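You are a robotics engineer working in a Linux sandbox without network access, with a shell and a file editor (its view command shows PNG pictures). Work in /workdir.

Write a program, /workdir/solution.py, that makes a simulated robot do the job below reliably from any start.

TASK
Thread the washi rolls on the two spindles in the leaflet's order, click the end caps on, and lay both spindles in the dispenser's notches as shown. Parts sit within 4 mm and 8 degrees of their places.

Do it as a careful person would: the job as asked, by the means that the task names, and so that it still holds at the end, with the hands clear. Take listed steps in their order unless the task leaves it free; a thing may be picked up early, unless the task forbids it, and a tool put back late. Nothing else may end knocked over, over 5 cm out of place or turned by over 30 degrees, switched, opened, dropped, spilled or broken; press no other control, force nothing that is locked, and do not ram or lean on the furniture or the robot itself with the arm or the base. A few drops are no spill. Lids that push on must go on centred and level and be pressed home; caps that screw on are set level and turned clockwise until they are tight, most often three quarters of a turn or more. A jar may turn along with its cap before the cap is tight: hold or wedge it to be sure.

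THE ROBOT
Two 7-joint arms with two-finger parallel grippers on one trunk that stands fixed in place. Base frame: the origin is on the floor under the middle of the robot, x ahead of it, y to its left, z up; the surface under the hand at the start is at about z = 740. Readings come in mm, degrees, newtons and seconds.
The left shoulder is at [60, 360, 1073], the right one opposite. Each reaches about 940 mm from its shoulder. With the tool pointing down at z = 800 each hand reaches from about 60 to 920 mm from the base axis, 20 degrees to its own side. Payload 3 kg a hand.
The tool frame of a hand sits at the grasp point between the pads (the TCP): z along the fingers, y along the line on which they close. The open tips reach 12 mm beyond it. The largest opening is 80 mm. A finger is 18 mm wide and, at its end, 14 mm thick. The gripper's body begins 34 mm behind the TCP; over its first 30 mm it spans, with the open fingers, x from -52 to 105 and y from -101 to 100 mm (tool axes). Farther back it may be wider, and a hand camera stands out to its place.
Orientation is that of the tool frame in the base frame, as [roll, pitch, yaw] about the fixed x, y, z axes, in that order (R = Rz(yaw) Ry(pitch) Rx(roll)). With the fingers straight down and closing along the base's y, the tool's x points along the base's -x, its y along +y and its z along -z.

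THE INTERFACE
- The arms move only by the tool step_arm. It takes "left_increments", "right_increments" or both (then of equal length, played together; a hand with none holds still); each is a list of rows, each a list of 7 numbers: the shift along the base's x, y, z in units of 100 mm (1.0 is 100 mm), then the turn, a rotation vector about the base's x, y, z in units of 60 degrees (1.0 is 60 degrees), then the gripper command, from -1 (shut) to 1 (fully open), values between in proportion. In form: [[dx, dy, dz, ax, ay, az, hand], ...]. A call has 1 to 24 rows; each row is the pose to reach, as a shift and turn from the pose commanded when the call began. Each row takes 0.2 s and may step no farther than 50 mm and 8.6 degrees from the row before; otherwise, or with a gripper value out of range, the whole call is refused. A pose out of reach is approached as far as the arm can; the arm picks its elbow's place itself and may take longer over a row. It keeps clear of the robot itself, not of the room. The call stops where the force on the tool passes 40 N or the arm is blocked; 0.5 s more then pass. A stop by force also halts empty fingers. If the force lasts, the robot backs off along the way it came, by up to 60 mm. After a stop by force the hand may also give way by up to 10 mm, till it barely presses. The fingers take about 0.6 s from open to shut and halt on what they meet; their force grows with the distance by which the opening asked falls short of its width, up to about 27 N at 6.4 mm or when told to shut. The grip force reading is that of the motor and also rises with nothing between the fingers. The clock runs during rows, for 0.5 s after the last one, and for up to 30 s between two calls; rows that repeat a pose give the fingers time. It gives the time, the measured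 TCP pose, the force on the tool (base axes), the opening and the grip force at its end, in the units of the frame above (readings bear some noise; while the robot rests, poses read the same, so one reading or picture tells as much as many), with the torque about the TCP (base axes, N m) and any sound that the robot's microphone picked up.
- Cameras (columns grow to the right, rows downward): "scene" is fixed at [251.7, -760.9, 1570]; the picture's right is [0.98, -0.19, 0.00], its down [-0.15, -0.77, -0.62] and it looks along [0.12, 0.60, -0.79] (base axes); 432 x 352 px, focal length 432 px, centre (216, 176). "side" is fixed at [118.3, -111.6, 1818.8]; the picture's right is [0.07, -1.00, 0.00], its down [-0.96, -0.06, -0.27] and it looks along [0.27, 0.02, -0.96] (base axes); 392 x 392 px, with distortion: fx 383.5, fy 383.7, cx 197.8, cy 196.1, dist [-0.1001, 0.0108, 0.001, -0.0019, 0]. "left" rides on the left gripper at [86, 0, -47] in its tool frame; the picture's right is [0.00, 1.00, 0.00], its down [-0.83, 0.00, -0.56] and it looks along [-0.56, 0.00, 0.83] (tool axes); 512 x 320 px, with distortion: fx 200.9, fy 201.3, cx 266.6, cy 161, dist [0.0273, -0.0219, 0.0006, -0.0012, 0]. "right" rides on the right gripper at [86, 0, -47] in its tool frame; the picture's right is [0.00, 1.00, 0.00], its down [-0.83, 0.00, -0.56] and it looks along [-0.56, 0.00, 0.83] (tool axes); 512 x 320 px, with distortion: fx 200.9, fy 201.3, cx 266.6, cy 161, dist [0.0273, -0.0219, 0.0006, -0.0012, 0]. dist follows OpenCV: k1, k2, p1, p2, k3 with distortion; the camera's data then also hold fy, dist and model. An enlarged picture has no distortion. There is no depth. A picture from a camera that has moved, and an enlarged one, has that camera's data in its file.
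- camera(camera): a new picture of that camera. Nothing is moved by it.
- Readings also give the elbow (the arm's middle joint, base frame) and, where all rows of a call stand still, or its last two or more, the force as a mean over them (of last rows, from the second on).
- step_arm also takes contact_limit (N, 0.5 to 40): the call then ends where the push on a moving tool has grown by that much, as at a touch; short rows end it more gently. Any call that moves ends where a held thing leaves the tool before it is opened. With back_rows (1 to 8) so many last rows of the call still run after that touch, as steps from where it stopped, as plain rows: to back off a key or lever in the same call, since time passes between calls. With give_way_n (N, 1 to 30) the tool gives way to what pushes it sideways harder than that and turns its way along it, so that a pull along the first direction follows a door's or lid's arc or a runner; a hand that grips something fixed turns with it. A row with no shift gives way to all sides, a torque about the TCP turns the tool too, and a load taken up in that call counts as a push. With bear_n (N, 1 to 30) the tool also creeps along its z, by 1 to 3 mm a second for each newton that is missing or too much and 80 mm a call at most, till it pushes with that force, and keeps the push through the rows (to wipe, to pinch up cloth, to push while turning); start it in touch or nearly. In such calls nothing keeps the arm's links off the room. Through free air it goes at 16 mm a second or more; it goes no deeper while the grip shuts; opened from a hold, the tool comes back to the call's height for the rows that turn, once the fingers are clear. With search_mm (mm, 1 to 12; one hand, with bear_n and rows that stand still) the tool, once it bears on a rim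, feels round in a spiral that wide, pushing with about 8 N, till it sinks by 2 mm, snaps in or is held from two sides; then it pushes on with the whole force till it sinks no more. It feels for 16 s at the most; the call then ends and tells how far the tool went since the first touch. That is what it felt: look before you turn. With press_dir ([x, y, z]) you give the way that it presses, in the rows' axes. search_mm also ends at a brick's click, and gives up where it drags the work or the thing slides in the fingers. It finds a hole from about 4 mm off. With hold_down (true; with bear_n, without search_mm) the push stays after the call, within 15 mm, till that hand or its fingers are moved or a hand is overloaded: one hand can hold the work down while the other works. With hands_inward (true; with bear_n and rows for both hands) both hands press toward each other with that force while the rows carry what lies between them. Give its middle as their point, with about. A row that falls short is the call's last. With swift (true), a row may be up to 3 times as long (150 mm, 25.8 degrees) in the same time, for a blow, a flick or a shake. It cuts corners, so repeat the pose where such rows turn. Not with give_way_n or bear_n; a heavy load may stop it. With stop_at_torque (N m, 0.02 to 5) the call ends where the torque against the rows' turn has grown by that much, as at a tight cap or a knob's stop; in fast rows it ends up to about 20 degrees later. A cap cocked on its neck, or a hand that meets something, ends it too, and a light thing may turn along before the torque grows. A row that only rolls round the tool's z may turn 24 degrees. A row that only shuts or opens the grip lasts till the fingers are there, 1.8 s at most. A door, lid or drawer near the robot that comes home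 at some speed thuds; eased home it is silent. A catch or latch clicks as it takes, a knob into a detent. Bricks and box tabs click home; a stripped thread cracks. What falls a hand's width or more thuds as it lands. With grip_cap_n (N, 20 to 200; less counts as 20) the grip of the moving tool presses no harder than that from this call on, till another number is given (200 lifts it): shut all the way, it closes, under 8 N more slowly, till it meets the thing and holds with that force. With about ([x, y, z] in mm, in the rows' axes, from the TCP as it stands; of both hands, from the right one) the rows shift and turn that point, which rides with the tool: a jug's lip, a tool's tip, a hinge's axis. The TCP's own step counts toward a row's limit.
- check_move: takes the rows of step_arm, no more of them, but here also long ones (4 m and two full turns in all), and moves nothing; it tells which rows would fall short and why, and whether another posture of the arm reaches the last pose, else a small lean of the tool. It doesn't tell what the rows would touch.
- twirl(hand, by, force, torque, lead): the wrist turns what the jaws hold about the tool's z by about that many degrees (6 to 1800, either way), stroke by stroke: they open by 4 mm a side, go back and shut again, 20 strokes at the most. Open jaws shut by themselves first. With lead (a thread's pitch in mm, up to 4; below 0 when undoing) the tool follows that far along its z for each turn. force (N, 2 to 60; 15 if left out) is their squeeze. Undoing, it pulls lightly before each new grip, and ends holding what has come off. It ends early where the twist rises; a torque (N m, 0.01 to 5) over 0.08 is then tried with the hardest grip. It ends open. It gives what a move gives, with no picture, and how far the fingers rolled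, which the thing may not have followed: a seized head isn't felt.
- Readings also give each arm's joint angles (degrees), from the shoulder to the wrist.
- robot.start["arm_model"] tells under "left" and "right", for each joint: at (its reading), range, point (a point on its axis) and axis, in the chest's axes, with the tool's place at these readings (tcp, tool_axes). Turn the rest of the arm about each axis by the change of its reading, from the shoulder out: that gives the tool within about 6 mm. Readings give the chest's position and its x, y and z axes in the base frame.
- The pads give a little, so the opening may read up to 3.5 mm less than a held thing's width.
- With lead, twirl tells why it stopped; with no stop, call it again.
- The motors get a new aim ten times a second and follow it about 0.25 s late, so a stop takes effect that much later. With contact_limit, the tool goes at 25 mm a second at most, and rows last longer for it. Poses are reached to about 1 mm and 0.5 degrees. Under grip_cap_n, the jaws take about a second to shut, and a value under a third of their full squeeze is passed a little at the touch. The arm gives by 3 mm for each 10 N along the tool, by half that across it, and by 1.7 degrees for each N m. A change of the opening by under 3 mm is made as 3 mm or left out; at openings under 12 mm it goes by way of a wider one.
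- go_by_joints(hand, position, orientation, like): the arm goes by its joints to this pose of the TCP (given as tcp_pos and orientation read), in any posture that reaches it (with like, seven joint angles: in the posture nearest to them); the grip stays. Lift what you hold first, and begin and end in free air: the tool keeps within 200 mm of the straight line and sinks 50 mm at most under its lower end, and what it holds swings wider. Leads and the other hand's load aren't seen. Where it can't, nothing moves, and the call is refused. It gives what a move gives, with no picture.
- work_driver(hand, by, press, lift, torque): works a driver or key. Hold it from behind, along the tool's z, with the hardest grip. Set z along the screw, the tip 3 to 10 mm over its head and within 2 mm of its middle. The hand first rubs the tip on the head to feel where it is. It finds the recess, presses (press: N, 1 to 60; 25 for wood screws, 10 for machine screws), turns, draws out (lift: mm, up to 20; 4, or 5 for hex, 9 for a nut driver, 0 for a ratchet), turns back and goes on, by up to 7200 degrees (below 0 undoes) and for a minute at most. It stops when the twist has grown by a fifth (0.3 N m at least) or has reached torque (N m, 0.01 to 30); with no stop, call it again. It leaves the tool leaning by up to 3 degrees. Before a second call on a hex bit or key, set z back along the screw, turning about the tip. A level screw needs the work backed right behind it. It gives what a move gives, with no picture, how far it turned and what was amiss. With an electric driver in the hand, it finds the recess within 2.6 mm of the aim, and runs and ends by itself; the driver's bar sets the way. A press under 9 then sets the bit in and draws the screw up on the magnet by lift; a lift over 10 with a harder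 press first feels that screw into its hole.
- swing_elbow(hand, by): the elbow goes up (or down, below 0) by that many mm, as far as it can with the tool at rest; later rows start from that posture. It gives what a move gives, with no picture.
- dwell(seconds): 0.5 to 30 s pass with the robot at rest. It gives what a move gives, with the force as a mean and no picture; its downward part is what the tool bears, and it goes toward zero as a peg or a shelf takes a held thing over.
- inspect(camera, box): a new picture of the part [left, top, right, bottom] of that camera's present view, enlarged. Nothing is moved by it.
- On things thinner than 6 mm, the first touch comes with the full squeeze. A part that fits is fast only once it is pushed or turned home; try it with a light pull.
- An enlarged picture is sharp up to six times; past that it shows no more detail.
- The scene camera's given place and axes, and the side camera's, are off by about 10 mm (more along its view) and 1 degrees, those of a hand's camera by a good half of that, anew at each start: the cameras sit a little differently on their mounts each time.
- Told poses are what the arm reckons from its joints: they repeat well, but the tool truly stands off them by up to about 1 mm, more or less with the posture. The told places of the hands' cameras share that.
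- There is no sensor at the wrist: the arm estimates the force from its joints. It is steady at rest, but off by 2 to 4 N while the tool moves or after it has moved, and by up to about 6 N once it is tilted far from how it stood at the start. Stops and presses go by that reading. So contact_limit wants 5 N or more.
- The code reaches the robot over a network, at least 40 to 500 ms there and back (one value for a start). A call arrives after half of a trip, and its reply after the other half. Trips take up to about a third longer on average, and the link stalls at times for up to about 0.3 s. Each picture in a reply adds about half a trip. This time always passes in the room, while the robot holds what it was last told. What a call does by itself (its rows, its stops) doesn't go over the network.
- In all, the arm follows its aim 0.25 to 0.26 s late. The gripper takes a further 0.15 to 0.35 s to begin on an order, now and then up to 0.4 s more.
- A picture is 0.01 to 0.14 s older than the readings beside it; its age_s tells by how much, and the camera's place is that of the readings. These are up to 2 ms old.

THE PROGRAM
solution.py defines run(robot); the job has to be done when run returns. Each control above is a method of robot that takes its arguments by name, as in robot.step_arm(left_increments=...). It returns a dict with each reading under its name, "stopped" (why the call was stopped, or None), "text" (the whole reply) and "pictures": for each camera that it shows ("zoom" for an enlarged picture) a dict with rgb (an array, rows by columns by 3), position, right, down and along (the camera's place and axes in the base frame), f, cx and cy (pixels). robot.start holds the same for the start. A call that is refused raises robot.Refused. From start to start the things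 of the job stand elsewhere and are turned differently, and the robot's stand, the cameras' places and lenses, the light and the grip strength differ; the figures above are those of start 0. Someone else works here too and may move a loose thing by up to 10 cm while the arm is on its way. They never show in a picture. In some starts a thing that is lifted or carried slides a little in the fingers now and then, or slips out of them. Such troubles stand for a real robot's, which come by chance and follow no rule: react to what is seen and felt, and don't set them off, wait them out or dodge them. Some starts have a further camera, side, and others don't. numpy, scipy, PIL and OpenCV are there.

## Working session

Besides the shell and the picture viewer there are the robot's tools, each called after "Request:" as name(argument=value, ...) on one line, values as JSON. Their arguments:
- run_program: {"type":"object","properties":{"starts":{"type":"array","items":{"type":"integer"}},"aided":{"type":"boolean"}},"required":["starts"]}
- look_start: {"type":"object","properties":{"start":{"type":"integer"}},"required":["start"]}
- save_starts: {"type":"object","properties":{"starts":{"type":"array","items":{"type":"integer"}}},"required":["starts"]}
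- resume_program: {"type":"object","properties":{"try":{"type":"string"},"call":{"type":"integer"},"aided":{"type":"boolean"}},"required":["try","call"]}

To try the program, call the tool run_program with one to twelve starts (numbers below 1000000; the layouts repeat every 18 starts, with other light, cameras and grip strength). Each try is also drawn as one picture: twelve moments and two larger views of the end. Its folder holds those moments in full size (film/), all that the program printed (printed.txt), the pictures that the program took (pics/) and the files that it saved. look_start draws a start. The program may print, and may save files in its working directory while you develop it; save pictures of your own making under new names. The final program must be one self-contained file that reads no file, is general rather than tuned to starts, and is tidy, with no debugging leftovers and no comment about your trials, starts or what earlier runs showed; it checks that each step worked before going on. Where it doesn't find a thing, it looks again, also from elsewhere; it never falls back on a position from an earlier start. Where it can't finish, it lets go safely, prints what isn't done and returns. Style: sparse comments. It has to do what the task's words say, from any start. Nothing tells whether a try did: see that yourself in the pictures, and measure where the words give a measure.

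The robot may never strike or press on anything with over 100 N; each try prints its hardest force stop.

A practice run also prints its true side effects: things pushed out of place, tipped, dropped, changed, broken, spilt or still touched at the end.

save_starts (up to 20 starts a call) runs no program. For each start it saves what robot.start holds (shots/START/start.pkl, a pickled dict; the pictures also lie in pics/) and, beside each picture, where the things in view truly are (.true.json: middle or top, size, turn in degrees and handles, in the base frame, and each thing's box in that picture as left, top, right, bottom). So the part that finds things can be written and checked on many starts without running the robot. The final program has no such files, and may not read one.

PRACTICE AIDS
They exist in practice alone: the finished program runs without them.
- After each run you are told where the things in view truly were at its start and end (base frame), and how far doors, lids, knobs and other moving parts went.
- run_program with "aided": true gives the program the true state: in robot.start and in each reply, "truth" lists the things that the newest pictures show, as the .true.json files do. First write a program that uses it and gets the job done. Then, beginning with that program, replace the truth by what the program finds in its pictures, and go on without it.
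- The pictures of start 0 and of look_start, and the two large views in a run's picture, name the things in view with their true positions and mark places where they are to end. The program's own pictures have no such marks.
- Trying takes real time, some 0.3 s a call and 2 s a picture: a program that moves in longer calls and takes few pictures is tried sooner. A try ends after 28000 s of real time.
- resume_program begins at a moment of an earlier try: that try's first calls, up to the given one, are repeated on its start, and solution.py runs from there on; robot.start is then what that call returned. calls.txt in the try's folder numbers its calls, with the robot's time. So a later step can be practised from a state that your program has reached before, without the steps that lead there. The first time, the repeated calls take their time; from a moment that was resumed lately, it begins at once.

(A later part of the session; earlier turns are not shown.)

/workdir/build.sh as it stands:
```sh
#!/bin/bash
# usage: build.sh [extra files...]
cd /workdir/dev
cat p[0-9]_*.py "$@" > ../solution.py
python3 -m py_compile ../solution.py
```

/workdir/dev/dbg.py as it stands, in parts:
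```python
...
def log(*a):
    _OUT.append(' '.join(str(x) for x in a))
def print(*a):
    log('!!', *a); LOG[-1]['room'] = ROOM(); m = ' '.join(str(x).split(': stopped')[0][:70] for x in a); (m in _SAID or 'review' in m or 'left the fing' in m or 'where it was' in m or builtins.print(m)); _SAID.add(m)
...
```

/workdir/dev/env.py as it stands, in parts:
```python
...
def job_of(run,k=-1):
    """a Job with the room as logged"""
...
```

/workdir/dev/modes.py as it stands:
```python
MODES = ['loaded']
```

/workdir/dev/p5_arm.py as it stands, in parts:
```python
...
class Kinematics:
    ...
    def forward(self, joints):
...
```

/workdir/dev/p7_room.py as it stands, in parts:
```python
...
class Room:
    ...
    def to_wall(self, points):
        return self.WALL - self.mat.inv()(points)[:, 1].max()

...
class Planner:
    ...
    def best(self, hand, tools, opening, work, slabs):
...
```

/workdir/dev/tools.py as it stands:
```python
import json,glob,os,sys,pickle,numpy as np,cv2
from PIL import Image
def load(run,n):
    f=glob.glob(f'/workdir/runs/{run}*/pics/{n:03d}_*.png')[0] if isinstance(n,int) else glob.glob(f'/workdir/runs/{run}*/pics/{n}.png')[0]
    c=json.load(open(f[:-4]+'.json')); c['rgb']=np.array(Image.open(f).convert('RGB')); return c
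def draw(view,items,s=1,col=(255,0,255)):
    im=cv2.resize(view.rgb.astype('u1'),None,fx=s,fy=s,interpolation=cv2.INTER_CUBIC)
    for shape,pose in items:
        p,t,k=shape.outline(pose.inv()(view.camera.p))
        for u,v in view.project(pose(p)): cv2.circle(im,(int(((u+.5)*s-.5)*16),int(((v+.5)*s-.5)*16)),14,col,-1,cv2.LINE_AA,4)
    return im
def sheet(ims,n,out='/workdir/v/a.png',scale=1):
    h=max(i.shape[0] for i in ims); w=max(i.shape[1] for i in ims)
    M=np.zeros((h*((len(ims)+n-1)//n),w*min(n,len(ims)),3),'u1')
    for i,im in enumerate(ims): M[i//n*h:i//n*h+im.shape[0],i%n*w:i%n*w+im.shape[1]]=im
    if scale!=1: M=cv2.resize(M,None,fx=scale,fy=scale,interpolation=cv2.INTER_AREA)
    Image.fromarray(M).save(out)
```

Request:
run_program(starts=[31013,32131,33249,34367,35485,36603,37721,38839,39957,41075])

```text
start 31013: the program ran to its end; ended at 787 s after 538 calls; force stops 0; side effects: none; picture: runs/021_start31013/film.png
truly, at the start (base frame, mm): washi tape dispenser middle [491.0, -11.0, 790.0], turned 21.0 degrees; wooden spindle middle [650.0, -11.0, 807.0], turned 111.0 degrees; red washi roll middle [575.0, 393.0, 756.0], turned -123.0 degrees; orange washi roll middle [637.0, -94.0, 756.0], turned 27.0 degrees; yellow washi roll middle [616.0, 58.0, 756.0], turned -10.0 degrees; green washi roll middle [594.0, 268.0, 756.0], turned -101.0 degrees; teal washi roll middle [342.0, 64.0, 755.0], turned 46.0 degrees; wooden spindle middle [463.0, -259.0, 807.0], turned -174.0 degrees; blue washi roll middle [414.0, -333.0, 756.0], turned -173.0 degrees; purple washi roll middle [365.0, 274.0, 756.0], turned 127.0 degrees; pink washi roll middle [656.0, -344.0, 756.0], turned 8.0 degrees; brown washi roll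 middle [529.0, -378.0, 756.0], turned -34.0 degrees; black washi roll middle [538.0, -303.0, 756.0], turned -11.0 degrees; white end cap middle [596.0, 164.0, 754.0], turned -122.0 degrees; white end cap middle [477.0, -193.0, 754.0], turned 155.0 degrees; washi dispenser leaflet middle [829.0, -54.0, 873.0], turned -99.0 degrees
truly, at the end (base frame, mm): washi tape dispenser middle [490.0, -9.0, 790.0], turned 21.0 degrees; wooden spindle middle [504.0, -43.0, 795.0], turned -69.0 degrees; red washi roll middle [473.0, -55.0, 794.0], turned 111.0 degrees; orange washi roll middle [487.0, -49.0, 794.0], turned -69.0 degrees; yellow washi roll middle [501.0, -44.0, 794.0], turned -69.0 degrees; green washi roll middle [516.0, -38.0, 794.0], turned 111.0 degrees; teal washi roll middle [530.0, -33.0, 794.0], turned -69.0 degrees; wooden spindle middle [475.0, 33.0, 819.0], turned 111.0 degrees; blue washi roll middle [443.0, 21.0, 818.0], turned 111.0 degrees; purple washi roll middle [458.0, 26.0, 818.0], turned -69.0 degrees; pink washi roll middle [473.0, 32.0, 818.0], turned -69.0 degrees; brown washi roll middle [487.0, 37.0, 818.0], turned -69.0 degrees; black washi roll middle [501.0, 42.0, 818.0], turned -69.0 degrees; white end cap middle [542.0, -29.0, 795.0], turned -69.0 degrees; white end cap middle [513.0, 47.0, 819.0], turned -69.0 degrees; yellow stamped t-shirt middle [590.0, -733.0, 770.0], its own corners (two of the hem, then the upper outer ends) [[555.0, -722.0, 742.0], [564.0, -664.0, 742.0], [546.0, -701.0, 763.0], [624.0, -733.0, 741.0]], the middle of its top edge [623.0, -670.0, 742.0], 21% lying open
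wall 945 cpu 42 pics 216

start 32131: the program ran to its end; ended at 805 s after 534 calls; force stops 0; side effects: none; picture: runs/021_start32131/film.png
truly, at the start (base frame, mm): washi tape dispenser middle [623.0, -44.0, 790.0], turned -91.0 degrees; wooden spindle middle [672.0, 267.0, 807.0], turned 109.0 degrees; red washi roll middle [472.0, 234.0, 756.0], turned -81.0 degrees; orange washi roll middle [454.0, -328.0, 756.0], turned 127.0 degrees; yellow washi roll middle [471.0, 125.0, 756.0], turned 72.0 degrees; green washi roll middle [743.0, -6.0, 756.0], turned 72.0 degrees; teal washi roll middle [574.0, 113.0, 756.0], turned 128.0 degrees; wooden spindle middle [579.0, -365.0, 807.0], turned -103.0 degrees; blue washi roll middle [487.0, -118.0, 756.0], turned -6.0 degrees; purple washi roll middle [455.0, 34.0, 756.0], turned 79.0 degrees; pink washi roll middle [711.0, -408.0, 756.0], turned 151.0 degrees; brown washi roll middle [745.0, -333.0, 756.0], turned -89.0 degrees; black washi roll middle [664.0, -184.0, 756.0], turned -104.0 degrees; white end cap middle [572.0, 328.0, 754.0], turned 44.0 degrees; white end cap middle [498.0, -421.0, 754.0], turned -34.0 degrees; washi dispenser project board middle [606.0, -44.0, 750.0], turned -91.0 degrees
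truly, at the end (base frame, mm): washi tape dispenser middle [623.0, -44.0, 790.0], turned -91.0 degrees; wooden spindle middle [586.0, -44.0, 795.0], turned 179.0 degrees; red washi roll middle [587.0, -10.0, 794.0], turned -1.0 degrees; orange washi roll middle [586.0, -25.0, 794.0], turned 179.0 degrees; yellow washi roll middle [586.0, -40.0, 794.0], turned 179.0 degrees; green washi roll middle [586.0, -55.0, 794.0], turned 179.0 degrees; teal washi roll middle [585.0, -71.0, 794.0], turned 179.0 degrees; wooden spindle middle [667.0, -45.0, 819.0], turned -1.0 degrees; blue washi roll middle [668.0, -11.0, 818.0], turned 179.0 degrees; purple washi roll middle [667.0, -27.0, 818.0], turned 179.0 degrees; pink washi roll middle [667.0, -42.0, 818.0], turned -1.0 degrees; brown washi roll middle [667.0, -57.0, 818.0], turned -1.0 degrees; black washi roll middle [667.0, -72.0, 818.0], turned -1.0 degrees; white end cap middle [585.0, -84.0, 795.0], turned -1.0 degrees; white end cap middle [666.0, -85.0, 819.0], turned 179.0 degrees; yellow stamped t-shirt middle [690.0, -733.0, 770.0], its own corners (two of the hem, then the upper outer ends) [[655.0, -722.0, 742.0], [664.0, -664.0, 742.0], [646.0, -701.0, 763.0], [724.0, -733.0, 741.0]], the middle of its top edge [723.0, -670.0, 742.0], 21% lying open
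wall 975 cpu 34 pics 210

start 33249: the program ran to its end; ended at 820 s after 599 calls; force stops 0; side effects: none; picture: runs/021_start33249/film.png
truly, at the start (base frame, mm): washi tape dispenser middle [683.0, -52.0, 790.0], turned 26.0 degrees; wooden spindle middle [456.0, 134.0, 807.0], turned 55.0 degrees; red washi roll middle [523.0, 309.0, 756.0], turned 118.0 degrees; orange washi roll middle [763.0, -352.0, 756.0], turned 54.0 degrees; yellow washi roll middle [468.0, 10.0, 756.0], turned -5.0 degrees; green washi roll middle [616.0, 144.0, 756.0], turned -134.0 degrees; teal washi roll middle [540.0, 136.0, 756.0], turned -144.0 degrees; wooden spindle middle [489.0, -162.0, 807.0], turned -33.0 degrees; blue washi roll middle [675.0, -462.0, 756.0], turned -169.0 degrees; purple washi roll middle [550.0, 11.0, 756.0], turned 49.0 degrees; pink washi roll middle [721.0, -262.0, 756.0], turned 1.0 degrees; brown washi roll middle [483.0, -87.0, 756.0], turned -177.0 degrees; black washi roll middle [497.0, -241.0, 756.0], turned 41.0 degrees; white end cap middle [709.0, 115.0, 754.0], turned 106.0 degrees; white end cap middle [631.0, -238.0, 754.0], turned -104.0 degrees; washi dispenser project board middle [595.0, -62.0, 750.0], turned -88.0 degrees
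truly, at the end (base frame, mm): washi tape dispenser middle [683.0, -52.0, 790.0], turned 26.0 degrees; wooden spindle middle [699.0, -85.0, 795.0], turned 116.0 degrees; red washi roll middle [668.0, -99.0, 794.0], turned -64.0 degrees; orange washi roll middle [682.0, -93.0, 794.0], turned -64.0 degrees; yellow washi roll middle [696.0, -86.0, 794.0], turned 116.0 degrees; green washi roll middle [710.0, -80.0, 794.0], turned -64.0 degrees; teal washi roll middle [724.0, -73.0, 794.0], turned -64.0 degrees; wooden spindle middle [664.0, -13.0, 819.0], turned -64.0 degrees; blue washi roll middle [634.0, -28.0, 818.0], turned 116.0 degrees; purple washi roll middle [647.0, -22.0, 818.0], turned 116.0 degrees; pink washi roll middle [661.0, -15.0, 818.0], turned -64.0 degrees; brown washi roll middle [676.0, -7.0, 818.0], turned 116.0 degrees; black washi roll middle [690.0, -1.0, 818.0], turned -64.0 degrees; white end cap middle [735.0, -67.0, 795.0], turned -64.0 degrees; white end cap middle [701.0, 5.0, 819.0], turned 116.0 degrees; yellow stamped t-shirt middle [689.0, -783.0, 770.0], its own corners (two of the hem, then the upper outer ends) [[654.0, -772.0, 742.0], [664.0, -714.0, 742.0], [645.0, -751.0, 763.0], [724.0, -783.0, 741.0]], the middle of its top edge [722.0, -720.0, 742.0], 21% lying open
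wall 984 cpu 38 pics 241

start 34367: the program ran to its end; ended at 710 s after 531 calls; force stops 0; side effects: none; picture: runs/021_start34367/film.png
truly, at the start (base frame, mm): washi tape dispenser middle [514.0, 150.0, 790.0], turned -90.0 degrees; wooden spindle middle [533.0, 254.0, 807.0], turned 83.0 degrees; red washi roll middle [424.0, 410.0, 756.0], turned -83.0 degrees; orange washi roll middle [547.0, -248.0, 756.0], turned 34.0 degrees; yellow washi roll middle [638.0, 364.0, 756.0], turned 160.0 degrees; green washi roll middle [452.0, 312.0, 756.0], turned 170.0 degrees; teal washi roll middle [338.0, 343.0, 756.0], turned 90.0 degrees; wooden spindle middle [395.0, 122.0, 807.0], turned 40.0 degrees; blue washi roll middle [393.0, -80.0, 756.0], turned -48.0 degrees; purple washi roll middle [630.0, 259.0, 756.0], turned -96.0 degrees; pink washi roll middle [628.0, 7.0, 756.0], turned 47.0 degrees; brown washi roll middle [356.0, 42.0, 756.0], turned -174.0 degrees; black washi roll middle [644.0, -155.0, 756.0], turned -167.0 degrees; white end cap middle [347.0, 463.0, 754.0], turned -112.0 degrees; white end cap middle [365.0, -169.0, 754.0], turned -101.0 degrees; washi dispenser project board middle [497.0, 150.0, 750.0], turned -90.0 degrees
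truly, at the end (base frame, mm): washi tape dispenser middle [514.0, 150.0, 790.0], turned -90.0 degrees; wooden spindle middle [478.0, 150.0, 795.0], turned -180.0 degrees; red washi roll middle [478.0, 184.0, 794.0], turned 0.0 degrees; orange washi roll middle [478.0, 169.0, 794.0], turned -180.0 degrees; yellow washi roll middle [478.0, 154.0, 794.0], turned -180.0 degrees; green washi roll middle [478.0, 139.0, 794.0], turned 179.0 degrees; teal washi roll middle [478.0, 123.0, 794.0], turned 180.0 degrees; wooden spindle middle [558.0, 149.0, 819.0], turned -180.0 degrees; blue washi roll middle [558.0, 183.0, 818.0], turned 0.0 degrees; purple washi roll middle [558.0, 168.0, 818.0], turned 0.0 degrees; pink washi roll middle [558.0, 152.0, 818.0], turned 179.0 degrees; brown washi roll middle [558.0, 137.0, 818.0], turned 179.0 degrees; black washi roll middle [558.0, 121.0, 818.0], turned 0.0 degrees; white end cap middle [478.0, 110.0, 795.0], turned -180.0 degrees; white end cap middle [558.0, 108.0, 819.0], turned 0.0 degrees; yellow stamped t-shirt middle [589.0, -533.0, 770.0], its own corners (two of the hem, then the upper outer ends) [[555.0, -522.0, 742.0], [564.0, -464.0, 742.0], [545.0, -501.0, 763.0], [624.0, -533.0, 741.0]], the middle of its top edge [623.0, -470.0, 742.0], 21% lying open
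wall 928 cpu 35 pics 212

start 35485: the program ran to its end; ended at 807 s after 540 calls; force stops 0; side effects: none; picture: runs/021_start35485/film.png
truly, at the start (base frame, mm): washi tape dispenser middle [507.0, 100.0, 790.0], turned -89.0 degrees; wooden spindle middle [354.0, 255.0, 807.0], turned -1.0 degrees; red washi roll middle [584.0, 249.0, 756.0], turned 62.0 degrees; orange washi roll middle [347.0, 61.0, 756.0], turned -91.0 degrees; yellow washi roll middle [562.0, 481.0, 756.0], turned 103.0 degrees; green washi roll middle [457.0, 473.0, 756.0], turned 44.0 degrees; teal washi roll middle [345.0, 376.0, 756.0], turned 152.0 degrees; wooden spindle middle [609.0, -258.0, 807.0], turned -44.0 degrees; blue washi roll middle [387.0, -85.0, 756.0], turned -60.0 degrees; purple washi roll middle [527.0, 328.0, 756.0], turned 120.0 degrees; pink washi roll middle [522.0, -284.0, 756.0], turned -32.0 degrees; brown washi roll middle [385.0, -218.0, 756.0], turned -101.0 degrees; black washi roll middle [447.0, -302.0, 756.0], turned 61.0 degrees; white end cap middle [645.0, 431.0, 753.0], turned 98.0 degrees; white end cap middle [647.0, -129.0, 754.0], turned 179.0 degrees; washi dispenser project board middle [490.0, 100.0, 750.0], turned -89.0 degrees
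truly, at the end (base frame, mm): washi tape dispenser middle [507.0, 100.0, 790.0], turned -89.0 degrees; wooden spindle middle [470.0, 100.0, 795.0], turned 1.0 degrees; red washi roll middle [469.0, 134.0, 794.0], turned 1.0 degrees; orange washi roll middle [469.0, 119.0, 794.0], turned 1.0 degrees; yellow washi roll middle [470.0, 103.0, 794.0], turned -179.0 degrees; green washi roll middle [470.0, 88.0, 794.0], turned 1.0 degrees; teal washi roll middle [469.0, 73.0, 794.0], turned -179.0 degrees; wooden spindle middle [551.0, 100.0, 819.0], turned 1.0 degrees; blue washi roll middle [550.0, 134.0, 818.0], turned 1.0 degrees; purple washi roll middle [551.0, 119.0, 818.0], turned -179.0 degrees; pink washi roll middle [551.0, 104.0, 818.0], turned 1.0 degrees; brown washi roll middle [551.0, 88.0, 818.0], turned 1.0 degrees; black washi roll middle [551.0, 73.0, 818.0], turned -179.0 degrees; white end cap middle [470.0, 59.0, 795.0], turned -179.0 degrees; white end cap middle [551.0, 59.0, 819.0], turned 1.0 degrees; yellow stamped t-shirt middle [590.0, -633.0, 770.0], its own corners (two of the hem, then the upper outer ends) [[555.0, -622.0, 742.0], [564.0, -564.0, 742.0], [546.0, -601.0, 763.0], [624.0, -633.0, 741.0]], the middle of its top edge [623.0, -570.0, 742.0], 21% lying open
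wall 978 cpu 35 pics 220

start 36603: the program ran to its end; ended at 830 s after 525 calls; force stops 0; side effects: none; picture: runs/021_start36603/film.png
truly, at the start (base frame, mm): washi tape dispenser middle [568.0, -30.0, 790.0], turned -90.0 degrees; wooden spindle middle [536.0, 126.0, 807.0], turned -18.0 degrees; red washi roll middle [677.0, 307.0, 756.0], turned -16.0 degrees; orange washi roll middle [491.0, -254.0, 756.0], turned 89.0 degrees; yellow washi roll middle [599.0, 212.0, 756.0], turned 25.0 degrees; green washi roll middle [396.0, 198.0, 756.0], turned -172.0 degrees; teal washi roll middle [625.0, 87.0, 756.0], turned -118.0 degrees; wooden spindle middle [470.0, -184.0, 807.0], turned -35.0 degrees; blue washi roll middle [685.0, -127.0, 756.0], turned 14.0 degrees; purple washi roll middle [400.0, 67.0, 756.0], turned 132.0 degrees; pink washi roll middle [440.0, -352.0, 756.0], turned 141.0 degrees; brown washi roll middle [602.0, -311.0, 756.0], turned 119.0 degrees; black washi roll middle [418.0, -70.0, 756.0], turned -42.0 degrees; white end cap middle [546.0, 385.0, 754.0], turned -166.0 degrees; white end cap middle [582.0, -455.0, 752.0], turned 175.0 degrees; washi dispenser project board middle [551.0, -30.0, 750.0], turned -90.0 degrees
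truly, at the end (base frame, mm): washi tape dispenser middle [568.0, -30.0, 790.0], turned -90.0 degrees; wooden spindle middle [531.0, -30.0, 795.0], turned 0.0 degrees; red washi roll middle [531.0, 4.0, 794.0], turned 0.0 degrees; orange washi roll middle [531.0, -11.0, 794.0], turned -180.0 degrees; yellow washi roll middle [531.0, -27.0, 794.0], turned 0.0 degrees; green washi roll middle [531.0, -42.0, 794.0], turned -180.0 degrees; teal washi roll middle [531.0, -57.0, 794.0], turned 0.0 degrees; wooden spindle middle [612.0, -30.0, 819.0], turned -180.0 degrees; blue washi roll middle [612.0, 4.0, 818.0], turned -180.0 degrees; purple washi roll middle [612.0, -11.0, 818.0], turned 0.0 degrees; pink washi roll middle [611.0, -26.0, 818.0], turned 0.0 degrees; brown washi roll middle [612.0, -42.0, 818.0], turned 0.0 degrees; black washi roll middle [612.0, -57.0, 818.0], turned -180.0 degrees; white end cap middle [531.0, -71.0, 795.0], turned -180.0 degrees; white end cap middle [612.0, -71.0, 819.0], turned 0.0 degrees; yellow stamped t-shirt middle [639.0, -733.0, 770.0], its own corners (two of the hem, then the upper outer ends) [[604.0, -722.0, 742.0], [614.0, -664.0, 742.0], [595.0, -701.0, 763.0], [674.0, -733.0, 741.0]], the middle of its top edge [672.0, -670.0, 742.0], 21% lying open
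wall 970 cpu 28 pics 209

start 37721: the program ran to its end; ended at 835 s after 522 calls; force stops 0; side effects: none; picture: runs/021_start37721/film.png
truly, at the start (base frame, mm): washi tape dispenser middle [358.0, 66.0, 789.0], turned -2.0 degrees; wooden spindle middle [529.0, 392.0, 807.0], turned 80.0 degrees; red washi roll middle [522.0, 13.0, 756.0], turned 127.0 degrees; orange washi roll middle [521.0, -145.0, 756.0], turned 50.0 degrees; yellow washi roll middle [352.0, 224.0, 756.0], turned -81.0 degrees; green washi roll middle [607.0, 55.0, 756.0], turned -165.0 degrees; teal washi roll middle [576.0, 160.0, 756.0], turned 15.0 degrees; wooden spindle middle [431.0, -381.0, 807.0], turned 37.0 degrees; blue washi roll middle [434.0, -307.0, 756.0], turned -91.0 degrees; purple washi roll middle [428.0, 332.0, 756.0], turned 134.0 degrees; pink washi roll middle [349.0, -149.0, 756.0], turned -55.0 degrees; brown washi roll middle [520.0, -385.0, 756.0], turned -23.0 degrees; black washi roll middle [656.0, -307.0, 755.0], turned -158.0 degrees; white end cap middle [649.0, 156.0, 754.0], turned 47.0 degrees; white end cap middle [405.0, -221.0, 754.0], turned 27.0 degrees; washi dispenser project board middle [499.0, -18.0, 750.0], turned -91.0 degrees
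truly, at the end (base frame, mm): washi tape dispenser middle [358.0, 66.0, 789.0], turned -2.0 degrees; wooden spindle middle [356.0, 29.0, 794.0], turned -94.0 degrees; red washi roll middle [323.0, 31.0, 792.0], turned -94.0 degrees; orange washi roll middle [338.0, 30.0, 792.0], turned -94.0 degrees; yellow washi roll middle [353.0, 29.0, 792.0], turned 88.0 degrees; green washi roll middle [368.0, 29.0, 793.0], turned 85.0 degrees; teal washi roll middle [383.0, 28.0, 793.0], turned -94.0 degrees; wooden spindle middle [359.0, 109.0, 818.0], turned -101.0 degrees; blue washi roll middle [325.0, 111.0, 816.0], turned 87.0 degrees; purple washi roll middle [340.0, 110.0, 816.0], turned -95.0 degrees; pink washi roll middle [356.0, 109.0, 817.0], turned 87.0 degrees; brown washi roll middle [371.0, 108.0, 817.0], turned 90.0 degrees; black washi roll middle [386.0, 108.0, 818.0], turned 77.0 degrees; white end cap middle [397.0, 27.0, 795.0], turned -94.0 degrees; white end cap middle [399.0, 107.0, 819.0], turned 93.0 degrees; yellow stamped t-shirt middle [589.0, -733.0, 770.0], its own corners (two of the hem, then the upper outer ends) [[554.0, -722.0, 742.0], [564.0, -664.0, 742.0], [545.0, -701.0, 763.0], [624.0, -733.0, 741.0]], the middle of its top edge [622.0, -670.0, 742.0], 21% lying open
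wall 995 cpu 32 pics 207

start 38839: the program ran to its end; ended at 665 s after 533 calls; force stops 0; side effects: none; picture: runs/021_start38839/film.png
truly, at the start (base frame, mm): washi tape dispenser middle [534.0, -126.0, 790.0], turned 107.0 degrees; wooden spindle middle [352.0, -30.0, 807.0], turned -110.0 degrees; red washi roll middle [343.0, 44.0, 756.0], turned 38.0 degrees; orange washi roll middle [386.0, -466.0, 756.0], turned -147.0 degrees; yellow washi roll middle [432.0, 56.0, 756.0], turned -140.0 degrees; green washi roll middle [388.0, 283.0, 756.0], turned -59.0 degrees; teal washi roll middle [528.0, 38.0, 756.0], turned 12.0 degrees; wooden spindle middle [314.0, -210.0, 807.0], turned 38.0 degrees; blue washi roll middle [445.0, -334.0, 756.0], turned 155.0 degrees; purple washi roll middle [505.0, 165.0, 756.0], turned -34.0 degrees; pink washi roll middle [492.0, -258.0, 756.0], turned 112.0 degrees; brown washi roll middle [498.0, -492.0, 756.0], turned 0.0 degrees; black washi roll middle [290.0, -281.0, 755.0], turned 172.0 degrees; white end cap middle [609.0, 241.0, 754.0], turned 151.0 degrees; white end cap middle [537.0, -377.0, 754.0], turned -114.0 degrees; washi dispenser project board middle [451.0, -93.0, 750.0], turned -90.0 degrees
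truly, at the end (base frame, mm): washi tape dispenser middle [535.0, -126.0, 790.0], turned 107.0 degrees; wooden spindle middle [570.0, -115.0, 795.0], turned -163.0 degrees; red washi roll middle [580.0, -147.0, 794.0], turned 17.0 degrees; orange washi roll middle [576.0, -133.0, 794.0], turned -163.0 degrees; yellow washi roll middle [571.0, -118.0, 794.0], turned -163.0 degrees; green washi roll middle [567.0, -104.0, 794.0], turned -163.0 degrees; teal washi roll middle [562.0, -89.0, 794.0], turned 17.0 degrees; wooden spindle middle [494.0, -139.0, 819.0], turned 17.0 degrees; blue washi roll middle [504.0, -171.0, 818.0], turned -163.0 degrees; purple washi roll middle [500.0, -156.0, 818.0], turned -163.0 degrees; pink washi roll middle [495.0, -142.0, 818.0], turned 17.0 degrees; brown washi roll middle [491.0, -127.0, 818.0], turned 17.0 degrees; black washi roll middle [486.0, -113.0, 818.0], turned -163.0 degrees; white end cap middle [558.0, -76.0, 795.0], turned 17.0 degrees; white end cap middle [483.0, -101.0, 819.0], turned -163.0 degrees; yellow stamped t-shirt middle [540.0, -783.0, 770.0], its own corners (two of the hem, then the upper outer ends) [[505.0, -772.0, 742.0], [514.0, -714.0, 742.0], [496.0, -751.0, 763.0], [574.0, -783.0, 741.0]], the middle of its top edge [573.0, -720.0, 742.0], 21% lying open
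wall 862 cpu 45 pics 218

start 39957: the program ran to its end; ended at 719 s after 514 calls; force stops 0; side effects: none; picture: runs/021_start39957/film.png
truly, at the start (base frame, mm): washi tape dispenser middle [563.0, -13.0, 790.0], turned -89.0 degrees; wooden spindle middle [592.0, 245.0, 807.0], turned 28.0 degrees; red washi roll middle [663.0, 338.0, 756.0], turned 78.0 degrees; orange washi roll middle [654.0, -153.0, 756.0], turned 88.0 degrees; yellow washi roll middle [401.0, 203.0, 756.0], turned -83.0 degrees; green washi roll middle [452.0, 364.0, 756.0], turned -109.0 degrees; teal washi roll middle [657.0, 137.0, 756.0], turned 161.0 degrees; wooden spindle middle [556.0, -259.0, 807.0], turned 175.0 degrees; blue washi roll middle [567.0, -333.0, 756.0], turned 109.0 degrees; purple washi roll middle [485.0, 175.0, 756.0], turned 25.0 degrees; pink washi roll middle [670.0, -253.0, 756.0], turned 55.0 degrees; brown washi roll middle [387.0, -301.0, 755.0], turned 99.0 degrees; black washi roll middle [424.0, -150.0, 756.0], turned 141.0 degrees; white end cap middle [671.0, 274.0, 754.0], turned 17.0 degrees; white end cap middle [679.0, -65.0, 754.0], turned 177.0 degrees; washi dispenser project board middle [546.0, -13.0, 750.0], turned -89.0 degrees
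truly, at the end (base frame, mm): washi tape dispenser middle [563.0, -13.0, 790.0], turned -89.0 degrees; wooden spindle middle [525.0, -13.0, 795.0], turned 0.0 degrees; red washi roll middle [525.0, 20.0, 794.0], turned -180.0 degrees; orange washi roll middle [525.0, 5.0, 794.0], turned -180.0 degrees; yellow washi roll middle [525.0, -10.0, 794.0], turned 0.0 degrees; green washi roll middle [525.0, -25.0, 794.0], turned -180.0 degrees; teal washi roll middle [526.0, -41.0, 794.0], turned -179.0 degrees; wooden spindle middle [606.0, -13.0, 819.0], turned 1.0 degrees; blue washi roll middle [606.0, 21.0, 818.0], turned -179.0 degrees; purple washi roll middle [606.0, 6.0, 818.0], turned 1.0 degrees; pink washi roll middle [606.0, -9.0, 818.0], turned -179.0 degrees; brown washi roll middle [606.0, -24.0, 818.0], turned -179.0 degrees; black washi roll middle [606.0, -40.0, 818.0], turned -179.0 degrees; white end cap middle [526.0, -54.0, 795.0], turned 0.0 degrees; white end cap middle [606.0, -53.0, 819.0], turned -179.0 degrees; yellow stamped t-shirt middle [639.0, -683.0, 770.0], its own corners (two of the hem, then the upper outer ends) [[604.0, -672.0, 742.0], [614.0, -614.0, 742.0], [595.0, -651.0, 763.0], [674.0, -683.0, 741.0]], the middle of its top edge [672.0, -620.0, 742.0], 21% lying open
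wall 910 cpu 29 pics 209

start 41075: the program ran to its end; ended at 828 s after 538 calls; force stops 0; side effects: none; picture: runs/021_start41075/film.png
truly, at the start (base frame, mm): washi tape dispenser middle [491.0, -11.0, 790.0], turned 21.0 degrees; wooden spindle middle [650.0, -11.0, 807.0], turned 111.0 degrees; red washi roll middle [575.0, 393.0, 756.0], turned -123.0 degrees; orange washi roll middle [637.0, -94.0, 756.0], turned 27.0 degrees; yellow washi roll middle [616.0, 58.0, 756.0], turned -10.0 degrees; green washi roll middle [594.0, 268.0, 756.0], turned -101.0 degrees; teal washi roll middle [342.0, 64.0, 755.0], turned 46.0 degrees; wooden spindle middle [463.0, -259.0, 807.0], turned -174.0 degrees; blue washi roll middle [414.0, -333.0, 756.0], turned -173.0 degrees; purple washi roll middle [365.0, 274.0, 756.0], turned 127.0 degrees; pink washi roll middle [656.0, -344.0, 756.0], turned 8.0 degrees; brown washi roll middle [529.0, -378.0, 756.0], turned -34.0 degrees; black washi roll middle [538.0, -303.0, 756.0], turned -11.0 degrees; white end cap middle [596.0, 164.0, 754.0], turned -122.0 degrees; white end cap middle [477.0, -193.0, 754.0], turned 155.0 degrees; washi dispenser leaflet middle [829.0, -54.0, 873.0], turned -99.0 degrees
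truly, at the end (base frame, mm): washi tape dispenser middle [491.0, -11.0, 790.0], turned 21.0 degrees; wooden spindle middle [505.0, -45.0, 795.0], turned -69.0 degrees; red washi roll middle [474.0, -58.0, 794.0], turned 111.0 degrees; orange washi roll middle [488.0, -52.0, 794.0], turned 111.0 degrees; yellow washi roll middle [502.0, -46.0, 794.0], turned -69.0 degrees; green washi roll middle [516.0, -41.0, 794.0], turned 111.0 degrees; teal washi roll middle [530.0, -36.0, 794.0], turned -69.0 degrees; wooden spindle middle [477.0, 30.0, 819.0], turned 110.0 degrees; blue washi roll middle [445.0, 19.0, 818.0], turned 111.0 degrees; purple washi roll middle [459.0, 24.0, 818.0], turned -69.0 degrees; pink washi roll middle [473.0, 29.0, 818.0], turned -69.0 degrees; brown washi roll middle [488.0, 34.0, 818.0], turned 110.0 degrees; black washi roll middle [502.0, 40.0, 818.0], turned -69.0 degrees; white end cap middle [543.0, -31.0, 795.0], turned -69.0 degrees; white end cap middle [515.0, 45.0, 819.0], turned -70.0 degrees; yellow stamped t-shirt middle [590.0, -733.0, 770.0], its own corners (two of the hem, then the upper outer ends) [[555.0, -722.0, 742.0], [564.0, -664.0, 742.0], [546.0, -701.0, 763.0], [624.0, -733.0, 741.0]], the middle of its top edge [623.0, -670.0, 742.0], 21% lying open
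wall 979 cpu 42 pics 212
```

```bash
cd /workdir; for d in runs/021_*; do echo $d $(grep -c '^!!' $d/log.txt) $(grep -o "heard': '[a-z]*" $d/log.txt | sort | uniq -c | tr '\n' ' ') $(grep -c "leant" $d/log.txt) "lean:" $(python3 - <<E
import re
w=[0,0]
for l in open('$d/log.txt'):
    m=re.match(r'\s+#(\d+)(\w?) ([lr]) t\d+ .*J\[(.*?)\]',l)
    if m:
        J=eval(m[4]); i=m[3]=='r'; w[i]=max(w[i],J[2]*(1 if i else -1))
print(w)
E
); grep '^!!' $d/log.txt | cut -c1-150; done; grep -h "s=" runs/021_*/log.txt | awk '{split($NF,a,"="); k=$2" "$4; n[k]++; s[k]+=a[2]; if(!(k in m)||a[2]<m[k])m[k]=a[2]} END{for(k in n) if (k ~ /measure|confirm/) printf "%s n=%d mean=%.2f min=%.2f\n",k,n[k],s[k]/n[k],m[k]}' | sort
```

```text
runs/021_start31013 0 2 heard': 'snap 0 lean: [4, 28]
runs/021_start32131 0 2 heard': 'snap 0 lean: [6, 27]
runs/021_start33249 2 2 heard': 'snap 0 lean: [10, 16]
!! the spindle left the fingers
!! the red roll isn't where it was
runs/021_start34367 0 2 heard': 'snap 0 lean: [11, 25]
runs/021_start35485 1 2 heard': 'snap 0 lean: [12, 19]
!! the cap left the fingers
runs/021_start36603 0 2 heard': 'snap 0 lean: [3, 20]
runs/021_start37721 2 2 heard': 'snap 0 lean: [10, 32]
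!! the spindle left the fingers
!! the spindle isn't where it was
runs/021_start38839 1 2 heard': 'snap 0 lean: [10, 38]
!! the yellow roll isn't where it was
runs/021_start39957 0 2 heard': 'snap 0 lean: [38, 29]
runs/021_start41075 0 2 heard': 'snap 0 lean: [5, 28]
confirm CAP n=20 mean=0.79 min=0.70
confirm L6 n=30 mean=0.81 min=0.70
confirm ROLL n=100 mean=0.81 min=0.68
confirm SPINDLE n=19 mean=0.74 min=0.53
measure CAP n=46 mean=0.90 min=0.82
measure DISPENSER n=62 mean=0.81 min=0.71
measure L1 n=40 mean=0.72 min=0.57
measure L2 n=40 mean=0.69 min=0.58
measure L3 n=44 mean=0.61 min=0.08
measure L4 n=44 mean=0.60 min=0.10
measure L5 n=68 mean=0.43 min=0.09
measure L6 n=185 mean=0.45 min=0.07
measure ROLL n=218 mean=0.81 min=0.00
measure SOCKET n=39 mean=0.62 min=0.36
measure SPINDLE n=90 mean=0.67 min=0.04
measure_load CAP n=62 mean=0.80 min=0.59
measure_load L6 n=374 mean=0.32 min=0.02
measure_load ROLL n=332 mean=0.71 min=0.04
measure_load SPINDLE n=138 mean=0.42 min=0.06
```

View /workdir/runs/021_start38839/film.png

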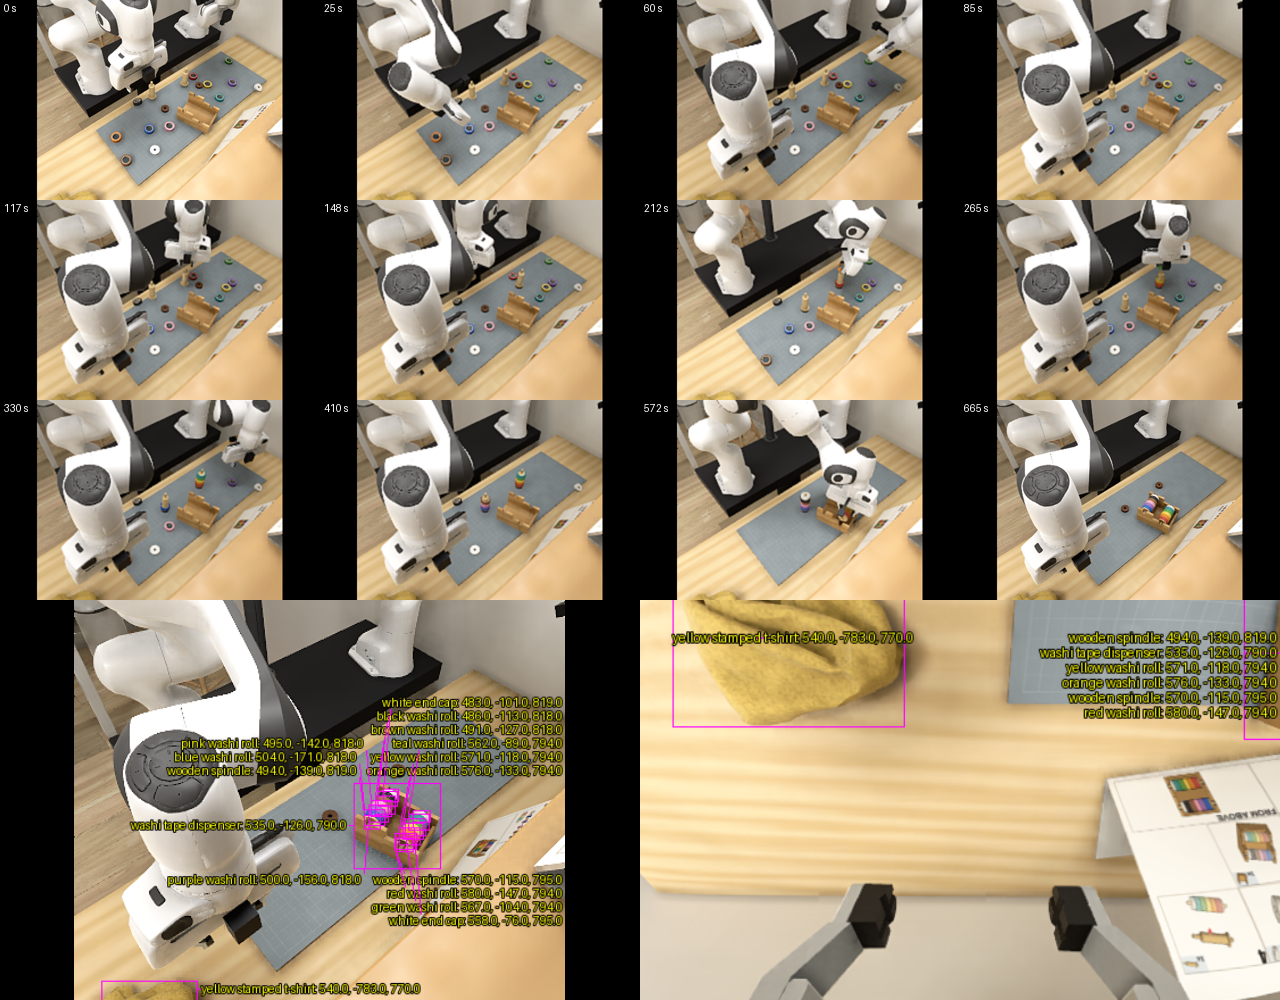

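```bash
cd /workdir/dev; cat > t_elb3.py <<'E'
from env import *
import re,sys
for d in sorted(glob.glob('/workdir/runs/'+sys.argv[1]+'*')):
    job=job_of(os.path.basename(d)); h=job.hands[0]; best=[]
    for l in open(d+'/log.txt'):
        m=re.match(r'\s+#(\d+)(\w?) l t\d+ \[(.*?)\] \[(.*?)\].*J\[(.*?)\]',l)
        if m:
            J=np.array(eval(m[5]),float); P=h.arm.forward(J)[1]
            best.append((round(job.room.to_wall(P[3:4])),round(job.room.to_wall(P[4:7])),m[1],m[3],m[5]))
    print(os.path.basename(d),min(best),min(b[1] for b in best))
E
python3 t_elb3.py 021; grep -B14 -A3 "J\[[-0-9]*, [-0-9]*, -3[5-9]" ../runs/021_start39957/log.txt | grep -v "fit \|tape " | cut -c1-150 | head -30
```

```text
021_start31013 (160, 379, '443', '466.6, 55.8, 924.8', '-34, 27, 62, 127, 15, 53, -118') 153
021_start32131 (185, 423, '433', '574.2, -11.5, 925.7', '-19, 34, 53, 117, 8, 30, -79') 157
021_start33249 (144, 159, '109', '480.9, 346.5, 996.8', '4, -11, -4, 141, 3, 59, 18') 159
021_start34367 (304, 329, '455', '525.1, 388.8, 772.3', '-21, 44, 19, 103, -13, 81, 7') 159
021_start35485 (245, 295, '461', '515.4, 379.3, 784.9', '-25, 43, 25, 105, -15, 84, 10') 183
021_start36603 (134, 405, '424', '518.6, 2.3, 926.7', '-36, 38, 69, 130, -8, 24, -67') 171
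021_start37721 (183, 247, '425', '534.1, 300.7, 907.4', '-17, 30, 25, 104, -5, 92, 12') 169
021_start38839 (142, 161, '405', '609.7, 321.8, 1060.4', '0, 1, 3, 118, 0, 60, 4') 161
021_start39957 (203, 422, '421', '511.8, 31.2, 918.4', '-27, 23, 58, 131, 18, 29, -90') 170
021_start41075 (166, 154, '157', '577.3, 393.0, 766.2', '-10, 29, 5, 129, 0, 24, -86') 152
   #502 l t700 [604.6, -9.9, 858.7] [-180, 0, 91] Fz-0.2 w43.2 J[41, 34, -8, 102, 7, 43, -59]  
   #503 l t703 [605.5, -9.5, 821.0] [180, 0, 91] Fz1.3 w43.2 J[40, 38, -7, 101, 7, 39, -59]  
> release left
   #505 l t705 [605.4, -9.4, 820.8] [180, 0, 91] Fz1.4 w54.1 J[40, 38, -7, 101, 7, 39, -59]  
   #506 l t706 [605.1, -9.2, 840.6] [-180, 0, 91] Fz0.7 w54.1 J[40, 36, -7, 102, 6, 41, -59]  
   #507 l t707 [605.9, -9.1, 895.1] [180, 0, 91] Fz0.8 w54.1 J[41, 31, -7, 102, 5, 47, -58]  
> lay spindle
   #510 l t712 [526.1, -21.7, 934.0] [180, -10, -164] Fz1.8 w54.1 J[57, 22, -21, 109, 19, 57, 41]  
   #512 l t714 [525.9, -21.0, 933.5] [-180, -10, -164] Fz2.3 w64.3 J[57, 22, -21, 109, 19, 56, 40]  
   #513 l t717 [609.6, 402.7, 1059.6] [-180, 0, 180] Fz-0.4 w64.3 J[33, 1, -38, 118, 1, 60, -5]  
   #514g l t719 [610.1, 402.9, 1059.7] [-180, 0, 180] Fz-0.9 w64.3 J[7, 1, -12, 118, 0, 59, -5]  
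```

```bash
cd /workdir; cat dev/box.py; echo "MODES = ['flat', 'bare', 'loaded', 'flat']" > dev/modes.py; ./build.sh dbg.py modes.py torture.py; python3 -c "print([(s,s%18) for s in (1800,1802,1804,1806,1808,1810,1812,1814,1816,1813)])"
```

```text
_rng = np.random.default_rng()
def _dump(self, part, xy):
    if getattr(part, 'dumped', 0): return
    target = self.room.dispenser.pose * Pose([*xy, 140])
    hand = self.fetch(part, target, None)
    self.fly(hand, self.planner.put(hand, part, hand.seat, hand.span, target)[1])
    log('!! DROP', part.name, xy)
    hand.part, part.last, part.dumped = None, hand.pose.p, 1
    hand.grip(hand.span + 16); hand.grip(hand.span + 16)
def _out(self, part):
    builtins.print(part.name, 'at', self.room.dispenser.pose.inv()(part.pose.p), part.pose.axis)
    if not self.room.in_dispenser(part.pose.p) and part.pose.upright: return
    spot = self.planner.spots(part, Pose(), part.pose.p)[0]
    hand = self.fetch(part, spot, None)
    self.set_down(hand, spot)
    builtins.print('  out')
def _steps(self):
    room = self.room; steps = []
    for part, xy in zip([room.rolls['orange'], room.caps[0], room.rolls['brown'], room.caps[1], room.rolls['black']], [(22, -42), (-22, -44), (-20, -40), (0, -30), (22, 50)]):
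        steps += [('dump', _dump, self, part, xy), ('out', _out, self, part)]
    return steps
Job.steps = _steps
[(1800, 0), (1802, 2), (1804, 4), (1806, 6), (1808, 8), (1810, 10), (1812, 12), (1814, 14), (1816, 16), (1813, 13)]
```

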